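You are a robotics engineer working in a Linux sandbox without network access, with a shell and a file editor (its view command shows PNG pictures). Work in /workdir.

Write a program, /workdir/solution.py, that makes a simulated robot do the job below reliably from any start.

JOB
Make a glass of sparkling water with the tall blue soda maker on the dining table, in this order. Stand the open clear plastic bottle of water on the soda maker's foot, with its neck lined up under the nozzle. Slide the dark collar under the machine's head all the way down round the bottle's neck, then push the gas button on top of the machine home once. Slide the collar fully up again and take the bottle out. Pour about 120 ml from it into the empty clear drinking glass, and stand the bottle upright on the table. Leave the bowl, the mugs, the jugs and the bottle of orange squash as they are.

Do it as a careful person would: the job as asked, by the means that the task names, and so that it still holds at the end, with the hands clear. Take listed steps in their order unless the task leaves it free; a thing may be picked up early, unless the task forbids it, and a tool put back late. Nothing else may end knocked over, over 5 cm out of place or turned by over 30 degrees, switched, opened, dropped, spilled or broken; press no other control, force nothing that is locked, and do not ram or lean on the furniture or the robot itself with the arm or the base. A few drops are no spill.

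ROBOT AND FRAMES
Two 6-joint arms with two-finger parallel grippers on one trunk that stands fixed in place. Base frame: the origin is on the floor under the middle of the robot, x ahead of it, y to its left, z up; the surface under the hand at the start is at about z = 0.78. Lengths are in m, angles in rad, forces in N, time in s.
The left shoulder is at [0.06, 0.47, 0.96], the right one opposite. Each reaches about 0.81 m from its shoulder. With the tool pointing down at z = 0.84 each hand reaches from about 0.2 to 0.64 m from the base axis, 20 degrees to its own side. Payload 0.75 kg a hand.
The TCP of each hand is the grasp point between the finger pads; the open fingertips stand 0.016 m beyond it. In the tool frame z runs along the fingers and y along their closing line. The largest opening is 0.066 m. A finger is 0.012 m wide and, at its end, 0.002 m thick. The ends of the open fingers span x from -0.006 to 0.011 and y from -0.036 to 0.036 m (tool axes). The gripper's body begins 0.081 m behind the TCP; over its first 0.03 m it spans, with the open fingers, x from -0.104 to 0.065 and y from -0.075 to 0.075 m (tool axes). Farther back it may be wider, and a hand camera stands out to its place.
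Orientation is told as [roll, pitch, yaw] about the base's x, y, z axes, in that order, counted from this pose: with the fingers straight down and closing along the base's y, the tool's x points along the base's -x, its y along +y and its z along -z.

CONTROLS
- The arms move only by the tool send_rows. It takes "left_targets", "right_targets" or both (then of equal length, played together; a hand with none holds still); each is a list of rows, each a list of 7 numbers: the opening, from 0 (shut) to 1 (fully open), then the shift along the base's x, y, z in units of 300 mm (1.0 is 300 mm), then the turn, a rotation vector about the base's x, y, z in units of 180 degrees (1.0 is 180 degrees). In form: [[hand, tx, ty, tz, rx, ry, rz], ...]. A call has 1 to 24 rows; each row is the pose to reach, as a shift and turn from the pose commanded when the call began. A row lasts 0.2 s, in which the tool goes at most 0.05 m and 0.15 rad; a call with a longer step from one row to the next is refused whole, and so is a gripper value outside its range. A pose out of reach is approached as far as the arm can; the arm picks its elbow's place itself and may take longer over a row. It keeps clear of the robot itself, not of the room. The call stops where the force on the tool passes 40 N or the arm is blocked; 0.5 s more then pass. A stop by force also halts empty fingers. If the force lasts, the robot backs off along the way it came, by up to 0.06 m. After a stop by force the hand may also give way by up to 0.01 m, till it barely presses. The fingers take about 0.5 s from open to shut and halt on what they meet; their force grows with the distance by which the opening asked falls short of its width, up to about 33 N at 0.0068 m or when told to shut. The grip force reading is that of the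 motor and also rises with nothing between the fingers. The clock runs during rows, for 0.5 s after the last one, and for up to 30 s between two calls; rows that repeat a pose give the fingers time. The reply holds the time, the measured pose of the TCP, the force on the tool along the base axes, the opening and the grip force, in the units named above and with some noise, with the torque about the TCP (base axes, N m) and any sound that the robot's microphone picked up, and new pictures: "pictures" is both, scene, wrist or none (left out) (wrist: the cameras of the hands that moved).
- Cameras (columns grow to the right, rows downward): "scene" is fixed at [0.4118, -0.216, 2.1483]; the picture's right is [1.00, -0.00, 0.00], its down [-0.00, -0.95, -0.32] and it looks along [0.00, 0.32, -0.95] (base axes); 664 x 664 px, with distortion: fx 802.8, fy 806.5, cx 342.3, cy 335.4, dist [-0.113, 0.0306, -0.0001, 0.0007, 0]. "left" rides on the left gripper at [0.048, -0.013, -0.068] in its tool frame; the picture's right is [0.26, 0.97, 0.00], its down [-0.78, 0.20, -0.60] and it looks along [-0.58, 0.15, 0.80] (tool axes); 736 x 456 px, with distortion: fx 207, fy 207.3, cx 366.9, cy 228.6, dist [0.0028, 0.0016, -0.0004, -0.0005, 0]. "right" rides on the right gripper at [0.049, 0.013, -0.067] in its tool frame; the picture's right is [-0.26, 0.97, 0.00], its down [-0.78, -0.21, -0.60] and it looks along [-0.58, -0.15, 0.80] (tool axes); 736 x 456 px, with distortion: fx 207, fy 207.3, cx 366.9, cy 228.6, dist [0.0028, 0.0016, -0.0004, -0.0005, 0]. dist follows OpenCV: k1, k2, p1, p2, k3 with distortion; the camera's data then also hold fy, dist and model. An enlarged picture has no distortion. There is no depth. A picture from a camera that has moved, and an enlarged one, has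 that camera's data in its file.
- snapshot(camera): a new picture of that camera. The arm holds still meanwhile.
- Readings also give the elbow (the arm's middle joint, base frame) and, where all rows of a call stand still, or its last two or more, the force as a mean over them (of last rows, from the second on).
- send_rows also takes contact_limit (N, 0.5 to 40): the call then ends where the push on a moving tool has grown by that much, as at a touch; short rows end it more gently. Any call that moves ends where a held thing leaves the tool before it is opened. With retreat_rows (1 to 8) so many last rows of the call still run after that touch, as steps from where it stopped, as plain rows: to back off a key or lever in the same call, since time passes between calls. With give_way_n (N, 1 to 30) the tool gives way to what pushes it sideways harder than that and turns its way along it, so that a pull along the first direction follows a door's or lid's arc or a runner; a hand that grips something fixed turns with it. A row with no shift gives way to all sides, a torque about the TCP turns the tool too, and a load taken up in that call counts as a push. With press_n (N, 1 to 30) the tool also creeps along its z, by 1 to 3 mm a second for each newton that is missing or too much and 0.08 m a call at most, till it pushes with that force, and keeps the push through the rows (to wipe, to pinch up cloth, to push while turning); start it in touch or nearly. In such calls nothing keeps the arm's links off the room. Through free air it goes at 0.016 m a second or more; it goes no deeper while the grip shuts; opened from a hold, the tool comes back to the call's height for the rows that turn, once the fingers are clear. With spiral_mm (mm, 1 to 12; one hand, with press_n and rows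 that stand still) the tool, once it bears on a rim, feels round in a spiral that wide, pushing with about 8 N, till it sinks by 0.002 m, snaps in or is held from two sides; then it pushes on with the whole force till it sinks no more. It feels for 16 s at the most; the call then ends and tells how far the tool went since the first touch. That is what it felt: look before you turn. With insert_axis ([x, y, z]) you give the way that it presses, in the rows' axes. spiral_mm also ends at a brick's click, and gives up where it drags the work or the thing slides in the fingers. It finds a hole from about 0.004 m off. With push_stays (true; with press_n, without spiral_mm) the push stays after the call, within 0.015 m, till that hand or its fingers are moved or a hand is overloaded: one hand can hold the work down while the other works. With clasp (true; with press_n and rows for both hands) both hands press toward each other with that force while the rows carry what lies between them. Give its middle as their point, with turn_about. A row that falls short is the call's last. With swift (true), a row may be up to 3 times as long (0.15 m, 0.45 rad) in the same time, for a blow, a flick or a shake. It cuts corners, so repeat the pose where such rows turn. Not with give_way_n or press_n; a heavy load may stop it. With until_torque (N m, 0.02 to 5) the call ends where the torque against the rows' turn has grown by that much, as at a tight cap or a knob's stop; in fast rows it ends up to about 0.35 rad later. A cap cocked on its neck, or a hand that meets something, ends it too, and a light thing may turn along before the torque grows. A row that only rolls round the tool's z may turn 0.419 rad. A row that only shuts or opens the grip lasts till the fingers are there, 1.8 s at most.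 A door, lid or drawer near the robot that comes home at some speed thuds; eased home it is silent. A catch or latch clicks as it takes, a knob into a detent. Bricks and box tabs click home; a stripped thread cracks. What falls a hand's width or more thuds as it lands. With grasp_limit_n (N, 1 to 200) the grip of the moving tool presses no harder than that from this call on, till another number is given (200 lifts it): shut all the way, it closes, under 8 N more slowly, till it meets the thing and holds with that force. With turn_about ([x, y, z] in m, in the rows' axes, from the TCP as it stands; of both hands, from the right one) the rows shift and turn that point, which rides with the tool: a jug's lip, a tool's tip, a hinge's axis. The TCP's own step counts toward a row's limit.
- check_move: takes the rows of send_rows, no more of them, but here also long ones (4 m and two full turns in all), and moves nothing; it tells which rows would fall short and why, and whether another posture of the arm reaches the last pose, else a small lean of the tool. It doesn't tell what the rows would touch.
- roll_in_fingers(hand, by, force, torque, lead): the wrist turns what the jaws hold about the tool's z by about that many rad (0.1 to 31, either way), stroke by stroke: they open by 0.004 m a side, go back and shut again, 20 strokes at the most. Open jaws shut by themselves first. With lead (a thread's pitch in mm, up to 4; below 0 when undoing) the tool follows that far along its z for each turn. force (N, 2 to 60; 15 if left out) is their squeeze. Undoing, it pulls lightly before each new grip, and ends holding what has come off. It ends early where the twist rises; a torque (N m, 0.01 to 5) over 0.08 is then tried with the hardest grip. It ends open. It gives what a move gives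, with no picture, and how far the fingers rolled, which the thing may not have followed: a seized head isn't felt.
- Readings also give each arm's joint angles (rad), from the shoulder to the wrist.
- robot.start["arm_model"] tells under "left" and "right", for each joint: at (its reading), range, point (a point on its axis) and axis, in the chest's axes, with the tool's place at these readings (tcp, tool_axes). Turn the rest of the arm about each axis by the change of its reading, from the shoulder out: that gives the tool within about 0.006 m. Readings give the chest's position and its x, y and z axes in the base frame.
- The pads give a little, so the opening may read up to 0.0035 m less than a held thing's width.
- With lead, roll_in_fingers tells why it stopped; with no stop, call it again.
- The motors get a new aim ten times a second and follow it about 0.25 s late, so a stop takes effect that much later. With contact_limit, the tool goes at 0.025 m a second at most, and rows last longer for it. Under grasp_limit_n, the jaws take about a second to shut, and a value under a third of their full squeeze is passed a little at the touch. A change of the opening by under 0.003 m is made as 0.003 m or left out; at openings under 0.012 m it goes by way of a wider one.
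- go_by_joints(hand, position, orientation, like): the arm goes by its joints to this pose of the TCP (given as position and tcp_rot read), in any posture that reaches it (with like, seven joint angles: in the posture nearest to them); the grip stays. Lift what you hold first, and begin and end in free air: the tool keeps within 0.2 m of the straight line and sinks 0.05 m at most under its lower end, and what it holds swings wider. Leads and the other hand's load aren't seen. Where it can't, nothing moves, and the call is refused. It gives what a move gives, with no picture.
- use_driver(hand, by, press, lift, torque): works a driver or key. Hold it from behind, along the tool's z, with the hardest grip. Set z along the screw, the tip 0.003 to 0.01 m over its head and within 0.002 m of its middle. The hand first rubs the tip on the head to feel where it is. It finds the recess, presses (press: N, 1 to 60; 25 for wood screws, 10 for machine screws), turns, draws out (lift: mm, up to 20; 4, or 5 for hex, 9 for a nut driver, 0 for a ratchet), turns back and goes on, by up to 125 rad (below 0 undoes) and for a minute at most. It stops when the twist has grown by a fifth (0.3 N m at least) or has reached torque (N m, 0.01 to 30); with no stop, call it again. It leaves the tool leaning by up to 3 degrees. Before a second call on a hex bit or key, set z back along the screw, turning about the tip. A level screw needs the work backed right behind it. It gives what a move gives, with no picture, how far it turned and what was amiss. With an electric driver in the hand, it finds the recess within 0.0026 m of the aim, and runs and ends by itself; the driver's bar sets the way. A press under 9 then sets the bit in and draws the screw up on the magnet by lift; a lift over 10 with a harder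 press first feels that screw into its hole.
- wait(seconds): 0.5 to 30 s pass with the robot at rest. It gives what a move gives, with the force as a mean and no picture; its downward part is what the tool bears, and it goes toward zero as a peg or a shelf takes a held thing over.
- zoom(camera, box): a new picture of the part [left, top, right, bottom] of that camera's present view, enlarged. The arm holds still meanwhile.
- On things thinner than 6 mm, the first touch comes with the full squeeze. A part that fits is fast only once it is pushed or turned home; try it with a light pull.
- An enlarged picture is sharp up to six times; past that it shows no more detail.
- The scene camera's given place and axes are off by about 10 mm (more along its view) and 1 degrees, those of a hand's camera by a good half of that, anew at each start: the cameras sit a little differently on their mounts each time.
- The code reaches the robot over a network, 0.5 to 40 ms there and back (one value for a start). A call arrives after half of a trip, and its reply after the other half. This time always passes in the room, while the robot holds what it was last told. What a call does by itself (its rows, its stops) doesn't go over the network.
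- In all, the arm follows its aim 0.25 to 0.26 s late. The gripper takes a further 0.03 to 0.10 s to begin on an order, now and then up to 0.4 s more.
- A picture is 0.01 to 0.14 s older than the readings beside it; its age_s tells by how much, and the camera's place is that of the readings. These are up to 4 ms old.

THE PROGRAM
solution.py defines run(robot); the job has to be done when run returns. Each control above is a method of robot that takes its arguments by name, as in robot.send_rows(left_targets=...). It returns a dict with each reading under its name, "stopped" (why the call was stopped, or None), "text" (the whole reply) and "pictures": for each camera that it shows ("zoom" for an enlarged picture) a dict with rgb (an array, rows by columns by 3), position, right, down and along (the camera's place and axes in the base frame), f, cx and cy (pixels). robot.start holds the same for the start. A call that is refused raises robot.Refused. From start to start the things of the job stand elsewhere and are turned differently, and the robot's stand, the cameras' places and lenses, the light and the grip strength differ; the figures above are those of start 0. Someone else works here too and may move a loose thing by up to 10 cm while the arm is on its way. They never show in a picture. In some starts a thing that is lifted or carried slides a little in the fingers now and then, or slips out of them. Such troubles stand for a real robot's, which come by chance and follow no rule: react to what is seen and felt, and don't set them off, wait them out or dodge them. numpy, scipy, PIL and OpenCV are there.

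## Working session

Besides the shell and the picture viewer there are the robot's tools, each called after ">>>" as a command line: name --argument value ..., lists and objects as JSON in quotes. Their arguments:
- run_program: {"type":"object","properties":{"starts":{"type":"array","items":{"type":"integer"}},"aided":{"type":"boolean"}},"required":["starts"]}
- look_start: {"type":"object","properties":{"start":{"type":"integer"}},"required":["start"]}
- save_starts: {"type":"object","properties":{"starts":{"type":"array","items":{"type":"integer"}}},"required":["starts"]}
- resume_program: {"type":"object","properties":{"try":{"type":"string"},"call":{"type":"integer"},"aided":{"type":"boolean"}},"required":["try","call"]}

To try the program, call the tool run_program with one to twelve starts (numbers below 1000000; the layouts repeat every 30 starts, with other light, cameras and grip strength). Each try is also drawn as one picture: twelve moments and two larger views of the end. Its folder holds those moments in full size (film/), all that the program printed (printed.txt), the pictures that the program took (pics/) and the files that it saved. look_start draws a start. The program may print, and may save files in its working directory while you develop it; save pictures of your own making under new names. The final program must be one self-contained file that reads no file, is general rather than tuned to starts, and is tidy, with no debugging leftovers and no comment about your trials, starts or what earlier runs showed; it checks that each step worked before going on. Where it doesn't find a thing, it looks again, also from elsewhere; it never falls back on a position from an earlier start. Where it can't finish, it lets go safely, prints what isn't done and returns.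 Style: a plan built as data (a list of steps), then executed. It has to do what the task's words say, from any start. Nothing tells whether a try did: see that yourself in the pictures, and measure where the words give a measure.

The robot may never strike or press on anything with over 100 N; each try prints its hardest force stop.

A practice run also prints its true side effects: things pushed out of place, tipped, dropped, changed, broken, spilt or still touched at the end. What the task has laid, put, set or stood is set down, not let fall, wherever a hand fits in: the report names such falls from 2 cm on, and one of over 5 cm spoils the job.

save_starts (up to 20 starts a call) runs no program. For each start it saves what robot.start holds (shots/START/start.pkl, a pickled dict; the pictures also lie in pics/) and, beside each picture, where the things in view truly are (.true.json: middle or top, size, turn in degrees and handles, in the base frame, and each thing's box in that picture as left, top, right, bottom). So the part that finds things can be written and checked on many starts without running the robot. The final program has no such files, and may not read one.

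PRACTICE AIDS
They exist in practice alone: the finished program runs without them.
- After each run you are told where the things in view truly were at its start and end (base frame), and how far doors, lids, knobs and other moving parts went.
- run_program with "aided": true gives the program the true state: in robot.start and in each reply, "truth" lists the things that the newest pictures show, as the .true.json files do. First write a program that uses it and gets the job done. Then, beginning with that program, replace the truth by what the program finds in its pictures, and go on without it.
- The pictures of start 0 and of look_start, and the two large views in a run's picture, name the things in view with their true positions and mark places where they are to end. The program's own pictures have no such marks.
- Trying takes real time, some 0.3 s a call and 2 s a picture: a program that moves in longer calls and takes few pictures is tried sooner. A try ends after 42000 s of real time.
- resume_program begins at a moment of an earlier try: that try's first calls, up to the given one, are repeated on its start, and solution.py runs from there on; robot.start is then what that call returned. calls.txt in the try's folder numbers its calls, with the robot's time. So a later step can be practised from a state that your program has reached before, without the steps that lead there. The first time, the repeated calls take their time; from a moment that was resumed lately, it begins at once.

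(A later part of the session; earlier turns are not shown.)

```bash
cd /workdir; cat parts/b_vision.py parts/d_eyes.py
```

```text
OUTLINES = {"machine": machine_outline, "collar": collar_outline,
            "bottle": bottle_outline, "glass": glass_outline}


# ---------------------------------------------------------------- pictures

def blueness(rgb):
    return np.clip((rgb[..., 2] - rgb[..., 0]) / (rgb[..., 2] + rgb[..., 0] + 20), -0.1, 0.2)


def edge_strength(kind, inner, middle, outer):
    """How much three colours across a place look like an edge; 1 is plain."""
    if kind in ("blue", "pale", "any"):
        contrast = np.linalg.norm(inner - outer, axis=-1) / 25
        bluer = (blueness(inner) - blueness(outer)) / 0.05
        return contrast * np.clip({"blue": bluer, "pale": -bluer, "any": 1}[kind], -1, 1)
    if kind == "dark":
        inner, outer = inner.mean(-1), outer.mean(-1)
        return (outer - inner) / 25 * np.clip((170 - inner) / 30, 0, 1) * np.clip((outer - 30) / 30, 0, 1)
    if kind == "rim":
        inner, middle, outer = (rgb[..., 0] - rgb[..., 2] for rgb in (inner, middle, outer))
        return (np.minimum(inner, outer) - middle) / 6
    if kind == "ring":
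        inner, outer = middle, np.minimum(inner, outer)
    darker = 2 * (outer - inner) / (outer + inner + 30)
    return darker[..., 0] / {"clear": 0.10, "faint": 0.04, "ring": 0.12}[kind]


class View:
    """A picture from the hand's camera or the scene camera, with the arm's readings."""

    def __init__(self, picture, reading, on_hand):
        self.picture, self.reading, self.on_hand = picture, reading, on_hand
        self.told = Pose(np.array(picture["position"], float),
                         squared_up([picture["right"], picture["down"], picture["along"]]))
        self.rgb = np.asarray(picture["rgb"], np.float32)
        self.size = np.array(self.rgb.shape[1::-1])
        self.blurred = {}

    def project(self, seen):
        """Pixels of points that are given in the camera's axes."""
        pic = self.picture
        depth = np.maximum(seen[..., 2], 1e-3)
        x, y = seen[..., 0] / depth, seen[..., 1] / depth
        if "dist" in pic:
            k1, k2, p1, p2, k3 = pic["dist"]
            r2 = np.minimum(x * x + y * y, 1.5 * ((self.size / 2 / pic["f"]) ** 2).sum())
            bulge = 1 + r2 * (k1 + r2 * (k2 + r2 * k3))
            x, y = (x * bulge + 2 * p1 * x * y + p2 * (r2 + 2 * x * x),
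                    y * bulge + 2 * p2 * x * y + p1 * (r2 + 2 * y * y))
        return np.stack([pic["cx"] + pic["f"] * x, pic["cy"] + pic.get("fy", pic["f"]) * y], -1)

    def shows(self, pixels):
        return np.all((pixels > 2) & (pixels < self.size - 3), axis=-1)

    def colours(self, pixels, blur=0.6):
        if blur not in self.blurred:
            self.blurred[blur] = cv2.GaussianBlur(self.rgb, (0, 0), blur)
        grid = np.clip(pixels, -9, 9999).astype(np.float32)
        return cv2.remap(self.blurred[blur], grid, None, cv2.INTER_LINEAR, borderMode=cv2.BORDER_REPLICATE)

    def lay(self, outline, relative):
        """The part of an outline in view, its pixels, outward normals and line widths."""
        seen = relative.place(outline.points)
        keep = (seen[:, 2] > 0.015) & self.shows(self.project(seen))
        keep &= (outline.kind != "ring") | (seen[:, 2] < 0.0015 * self.picture["f"])
        outline, seen = outline.only(keep), seen[keep]
        pixels = self.project(seen)
        run = self.project(seen + 1e-4 * outline.along @ relative.R.T) - pixels
        away = self.project(seen + 1e-4 * outline.outward @ relative.R.T) - pixels
        normals = unit(run[:, ::-1] * (1, -1))
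        normals *= np.where((normals * away).sum(1) < 0, -1, 1)[:, None]
        thin = np.isin(outline.kind, ("ring", "rim"))
        reach = np.where(thin, 1.5 + 0.0012 * self.picture["f"] / seen[:, 2], 1.0)
        return outline, pixels, normals, reach

    def strengths(self, kinds, pixels, normals, reach, blur=0.6):
        """Edge strengths for each outline point (rows) at its trial pixels (columns)."""
        tap = (normals * np.maximum(reach, 1.5 * blur)[:, None])[:, None]
        found = np.zeros(pixels.shape[:2])
        for kind in np.unique(kinds):
            rows = kinds == kind
            found[rows] = edge_strength(kind, *(self.colours(pixels[rows] + side * tap[rows], blur)
                                                for side in (-1, 0, 1)))
        return found * self.shows(pixels)

    def support(self, kinds, pixels, normals, reach, blur):
        """How well an outline is borne out at each trial place. Glass makes no strong edges."""
        found = self.strengths(kinds, pixels, normals, reach, blur)
        opaque = np.isin(kinds, ("faint", "rim"))[:, None] & (np.abs(found) > 7)
        return np.where(opaque, -0.5, np.clip(found, -0.5, 1)).mean(0)

    def nearest_edges(self, kinds, pixels, normals, reach, window):
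        """Distance of each point's edge along its normal, and its strength."""
        steps = np.arange(-window - 0.5, window + 0.6, 0.5)
        found = self.strengths(kinds, pixels[:, None] + normals[:, None] * steps[:, None], normals, reach)
        before, peak, after = found[:, :-2], found[:, 1:-1], found[:, 2:]
        steps = steps[1:-1]
        merit = np.clip(peak, 0, 1.5) * ((peak >= before) & (peak > after))
        best = np.arange(len(found)), (merit * np.exp(-0.7 * (steps / window) ** 2)).argmax(1)
        bend = np.minimum(before[best] - 2 * peak[best] + after[best], -1e-6)
        offset = steps[best[1]] + np.clip(0.25 * (before[best] - after[best]) / bend, -0.25, 0.25)
        return offset, np.minimum(merit[best], 1)


Reading = namedtuple("Reading", "tool joints rest opening")


# ---------------------------------------------------------------- the filter

class Belief:
    """Where everything is, as six corrections to each of a few frames."""

    FRAMES = ("scene", "mount", "joints", "machine", "collar", "bottle", "glass")

    def __init__(self, links):
        self.links = links
        self.slot = {name: np.arange(6) + 6 * i for i, name in enumerate(self.FRAMES)}
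        self.x = np.zeros(6 * len(self.FRAMES))
        self.P = np.eye(len(self.x))
        self.home, self.parent = {}, {}
        origin = Pose(np.zeros(3), np.eye(3))
        self.put("scene", origin, [0.012] * 3 + [0.015] * 3)
        self.put("mount", origin, [0.005] * 3 + [0.006] * 3)
        self.put("joints", origin, [0.03] * 6)
        self.put("collar", origin, [1e-4] * 6, "machine")

    def put(self, name, pose, doubt, parent=None):
        """Starts a frame afresh; its parent is the room, the hand or the machine."""
        slot = self.slot[name]
        self.home[name], self.parent[name] = pose, parent
        self.x[slot] = self.P[slot] = self.P[:, slot] = 0
        self.P[slot, slot] = np.square(doubt)

    def stand(self, name, pose, doubt):
        self.put(name, pose, [doubt, doubt, 3e-4, 1e-3, 1e-3, 0.1 if name == "machine" else 1e-3])

    def loosen(self, name, doubt):
        self.P[self.slot[name], self.slot[name]] += np.square(doubt)

    def saved(self):
        return self.x.copy(), self.P.copy(), dict(self.home), dict(self.parent)

    def restore(self, saved):
        self.x, self.P, self.home, self.parent = (part.copy() for part in saved)

    def local(self, name, x=None):
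        return self.home[name].nudged((self.x if x is None else x)[self.slot[name]])

    def pose(self, name, reading=None, x=None):
        x = self.x if x is None else x
        if name in ("hand", "fingers"):
            return self.links.forward(reading.joints + x[self.slot["joints"]])[0] @ reading.rest
        local = self.local(name, x)
        return self.pose(self.parent[name], reading, x) @ local if self.parent[name] else local

    def camera(self, view, x=None):
        x = self.x if x is None else x
        if not view.on_hand:
            return view.told.nudged(x[self.slot["scene"]])
        mount = (view.reading.tool.inverse() @ view.told).nudged(x[self.slot["mount"]])
        return self.pose("hand", view.reading, x) @ mount

    def relative(self, view, name, x=None):
        return self.camera(view, x).inverse() @ self.pose(name, view.reading, x)

    def lay(self, view, name, x=None):
        relative = self.relative(view, name, x)
        if name == "fingers":
            return view.lay(fingers_outline(view.reading.opening), relative)
        return view.lay(self.unhidden(view, OUTLINES[name](relative.inverse().p), relative), relative)

    def unhidden(self, view, outline, relative):
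        """The part of an outline that neither the hand nor the machine's head covers."""
        seen, camera = relative.place(outline.points), self.camera(view)
        lens = self.pose("hand", view.reading).inverse() @ camera
        hidden = behind_fingers(lens.place(seen), lens.p, view.reading.opening)
        if not view.on_hand:
            hidden |= crosses(box_planes(WRIST), lens.place(seen), lens.p)
            if "machine" in self.home:
                lens = self.pose("machine").inverse() @ camera
                hidden |= crosses(box_planes(HEAD), lens.place(seen), lens.p) & (outline.kind != "blue") & (outline.kind != "pale")
        return outline.only(~hidden)

    def slopes(self, view, name, points, x):
        """How the pixels of a thing's points move with each state."""
        frames = {"joints", "mount" if view.on_hand else "scene", name, self.parent.get(name)}
        pixels = view.project(self.relative(view, name, x).place(points))
        slopes = np.zeros((len(points), 2, len(x)))
        for i in np.concatenate([self.slot[frame] for frame in frames & set(self.FRAMES)]):
            moved = x.copy()
            moved[i] += 1e-6
            slopes[..., i] = (view.project(self.relative(view, name, moved).place(points)) - pixels) / 1e-6
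        return slopes

    def guesses(self, view, name, scope=1.0):
        """Tries the likeliest ways in which a thing may be off in the picture, near by and farther off."""
        yield self.x
        outline, pixels, normals, reach = self.lay(view, name)
        if len(pixels) < 12:
            return
        root = np.linalg.cholesky(self.P)
        slopes = self.slopes(view, name, outline.points, self.x) @ root
        _, sizes, modes = np.linalg.svd(slopes.reshape(-1, len(root)), full_matrices=False)
        sizes, modes = sizes[:4] / np.sqrt(len(pixels)), modes[:4]
        few, taken = slice(None, None, 1 + len(pixels) // 120), [np.zeros(4)]
        for spread in scope * np.array([1.2, 3, 3]):
            step = 1.5
            while np.prod(2 * (spread * sizes / step).astype(int) + 1) > 15000:
                step *= 1.1
            counts = (spread * sizes / step).astype(int)
            trials = np.stack(np.meshgrid(*(np.arange(-n, n + 1) * step / size
                                            for n, size in zip(counts, sizes))), -1).reshape(-1, 4)
            trials = trials[np.linalg.norm((trials[:, None] - taken) * sizes, axis=-1).min(1) > 1.4 * step]
            if len(trials):
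                moved = pixels[few, None] + np.swapaxes(slopes[few] @ modes.T @ trials.T, 1, 2)
                support = view.support(outline.kind[few], moved, normals[few], reach[few], round(0.6 * step))
                taken.append(trials[(support - 0.004 * (trials ** 2).sum(1)).argmax()])
                yield self.x + root @ modes.T @ taken[-1]

    def fit(self, view, name, x):
        """Fits an outline to edges: the new states, their covariance, and which of its points fit."""
        prior = np.linalg.inv(self.P)
        for window in (7, 5, 3, 2, 2):
            outline, pixels, normals, reach = self.lay(view, name, x)
            offsets, strength = view.nearest_edges(outline.kind, pixels, normals, reach, window)
            rows = np.einsum("nij,ni->nj", self.slopes(view, name, outline.points, x), normals)
            step, trust = np.zeros(len(x)), strength * (strength > 0.25)
            for scale in window * np.array([1.0, 0.5, 0.3, 0.3]):
                weights = trust / (1 + ((offsets - rows @ step) / scale) ** 2) / 1.5 ** 2
                information = prior + rows.T @ (rows * weights[:, None])
                step = np.linalg.solve(information, rows.T @ (weights * offsets) + prior @ (self.x - x))
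            x = x + step
        covariance = np.linalg.inv(information)
        return x, (covariance + covariance.T) / 2, (strength > 0.4) & (np.abs(offsets) < 1.3)

    def observe(self, view, name, needed, fewest=20, scope=1.0):
        """Takes in what a picture tells of a thing, if the needed share of its outline is there."""
        fits = [self.fit(view, name, x) for x in self.guesses(view, name, scope)]
        shares = [fitting.sum() / max(len(fitting), fewest) for _, _, fitting in fits]
        if max(shares) >= needed:
            self.x, self.P, _ = fits[np.argmax(shares)]
        return max(shares)

    def sweep(self, view, name, low, high, height=0.0, step=0.002, blur=0.6):
        """Tries a thing all over a part of the table: (support, pose), best first."""
        camera, found = self.camera(view).inverse(), []
        tiles = np.ceil(np.subtract(high, low) / 0.06).astype(int)
        size = np.subtract(high, low) / tiles
        shifts = np.stack(np.meshgrid(*(np.arange(-s / 2, s / 2, step) for s in size), [0.0]), -1).reshape(-1, 3)
        for tile in np.ndindex(*tiles):
            pose = standing(*(low + (np.array(tile) + 0.5) * size), height)
            relative = camera @ pose
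            whole = OUTLINES[name](relative.inverse().p).only(slice(None, None, 2))
            outline, _, normals, reach = view.lay(self.unhidden(view, whole, relative), relative)
            if len(reach) >= 0.3 * len(whole.kind):
                pixels = view.project(relative.place(outline.points)[:, None] + shifts @ camera.R.T)
                support = view.support(outline.kind, pixels, normals, reach, blur)
                found.append((support.max(), pose.shifted(shifts[support.argmax()])))
        return sorted(found, key=lambda entry: -entry[0])


# ---------------------------------------------------------------- looking

class Eyes:
    """Finds things from above, and refines their places with the hand's camera."""

    LOOKOUTS = deg([-55, -15, 30])  # headings, outwards

    def __init__(self, robot, arm, belief):
        self.robot, self.arm, self.belief = robot, arm, belief
        self.latest = {camera: View(robot.start["pictures"][camera], arm.reading, camera != "scene")
                       for camera in ("scene", arm.side)}

    def view(self, camera):
        picture = self.robot.snapshot(camera=camera)["pictures"][camera]
        self.latest[camera] = View(picture, self.arm.reading, camera != "scene")
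        return self.latest[camera]

    def close_up(self, camera, point, width=0.38):
        """An enlarged picture round a point. The camera has not moved since its last picture."""
        whole = self.latest[camera]
        seen = self.belief.camera(whole).inverse().place(point)
        half = min(whole.picture["f"] * width / 2 / max(seen[2], 0.1), whole.size.min() / 2)
        centre = np.clip(whole.project(seen), half, whole.size - half)
        box = np.r_[centre - half, centre + half].round().astype(int).tolist()
        return View(self.robot.zoom(camera=camera, box=box)["pictures"]["zoom"], self.arm.reading, whole.on_hand)

    def look(self, name="machine", needed=0.33):
        """Refines the soda maker and a thing from the hand; tells whether that thing is there."""
        view = self.view(self.arm.side)
        if name != "machine":
            self.belief.observe(view, "machine", 0.33)
        return self.belief.observe(view, name, needed) >= needed

    def confirm(self, name, needed=0.33):
        if not self.look(name, needed):
            raise Failed(f"the {name} is not where it was seen")

    def on_foot(self, point):
        return gap_to(FOOT, self.belief.pose("machine").inverse().place(point)) == 0

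    def resting(self, name, point):
        """The pose of the bottle or glass if it stands at a point, on the table or on the foot."""
        return standing(*point[:2], self.on_foot(point) * FOOT.high[2] + (name == "bottle") * NECK)

    def vacant(self, name, point):
        """Whether the bottle or glass can stand at a point: within reach, and with nothing else there."""
        belief, other = self.belief, "glass" if name == "bottle" else "bottle"
        return (self.arm.links.reach_to(point) < 0.95
                and gap_to(COLUMN, belief.pose("machine").inverse().place(point)) > 0.03
                and (other not in belief.home or flat(belief.pose(other, self.arm.reading).p - point) > 0.06))

    def locate(self, name, near=None, camera="scene"):
        """Searches a hand's breadth round a point, or round where the thing was last seen."""
        belief = self.belief
        near = self.resting(name, belief.pose(name).p if near is None else near).p
        view = self.close_up(camera, np.r_[near[:2], (TABLE + near[2]) / 2])
        found = belief.sweep(view, name, near[:2] - 0.115, near[:2] + 0.115, near[2] - TABLE, 0.0015, 1.5)
        before = belief.saved()
        best, most = before, 0.0
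        for pose in [pose for _, pose in found if self.vacant(name, pose.p)][:3]:
            belief.restore(before)
            belief.stand(name, self.resting(name, pose.p), 0.02)
            needed = max(most, 0.62 if view.on_hand else 0.4 if self.on_foot(pose.p) else 0.52)
            share = belief.observe(view, name, needed, fewest=120, scope=0.1)
            if share >= needed:
                belief.loosen(name, [0.003, 0.003, 0, 0, 0, 0])
                best, most = belief.saved(), share
        belief.restore(best)
        return best is not before

    def views(self):
        """Pictures to search in: as things stand, then with the empty hand at other places."""
        yield "scene", self.view("scene")
        for heading in [] if self.arm.holding else self.LOOKOUTS:
            self.arm.rise()
            self.arm.rise(self.arm.links.outwards * heading, deg(70))
            for camera in ("scene", self.arm.side):
                yield camera, self.view(camera)

    def find_machine(self):
        for camera, view in self.views():
            for _, pose in self.belief.sweep(view, "machine", (0.42, -0.3), (0.8, 0.6), 0.0, 0.01, 3)[:2]:
                before = self.belief.saved()
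                self.belief.stand("machine", pose, 0.03)
                if self.belief.observe(view, "machine", 0.5) >= 0.5:
                    self.belief.loosen("machine", [0.005, 0.005, 0, 0, 0, 0.02])
                    return
                self.belief.restore(before)
        raise Failed("the soda maker is not to be seen")

    def recheck_machine(self):
        view = self.close_up("scene", self.belief.pose("machine").place((0.04, 0, 0.25)), 0.5)
        if self.belief.observe(view, "machine", 0.5) < 0.5:
            self.find_machine()

    def find(self, name):
        """Searches round where the thing was last seen, then all the table in front of and beside the soda maker."""
        if name in self.belief.home and self.locate(name):
            return
        tiles = [(x, y, 0) for x in (-0.155, 0.045) for y in (0, -0.2, 0.2, -0.4, 0.4)]
        for camera, view in self.views():
            if view.on_hand:
                self.belief.observe(view, "machine", 0.4)
            if any(self.locate(name, tile, camera) for tile in self.belief.pose("machine").p + tiles):
                return
        raise Failed(f"the {name} is not to be seen")
```

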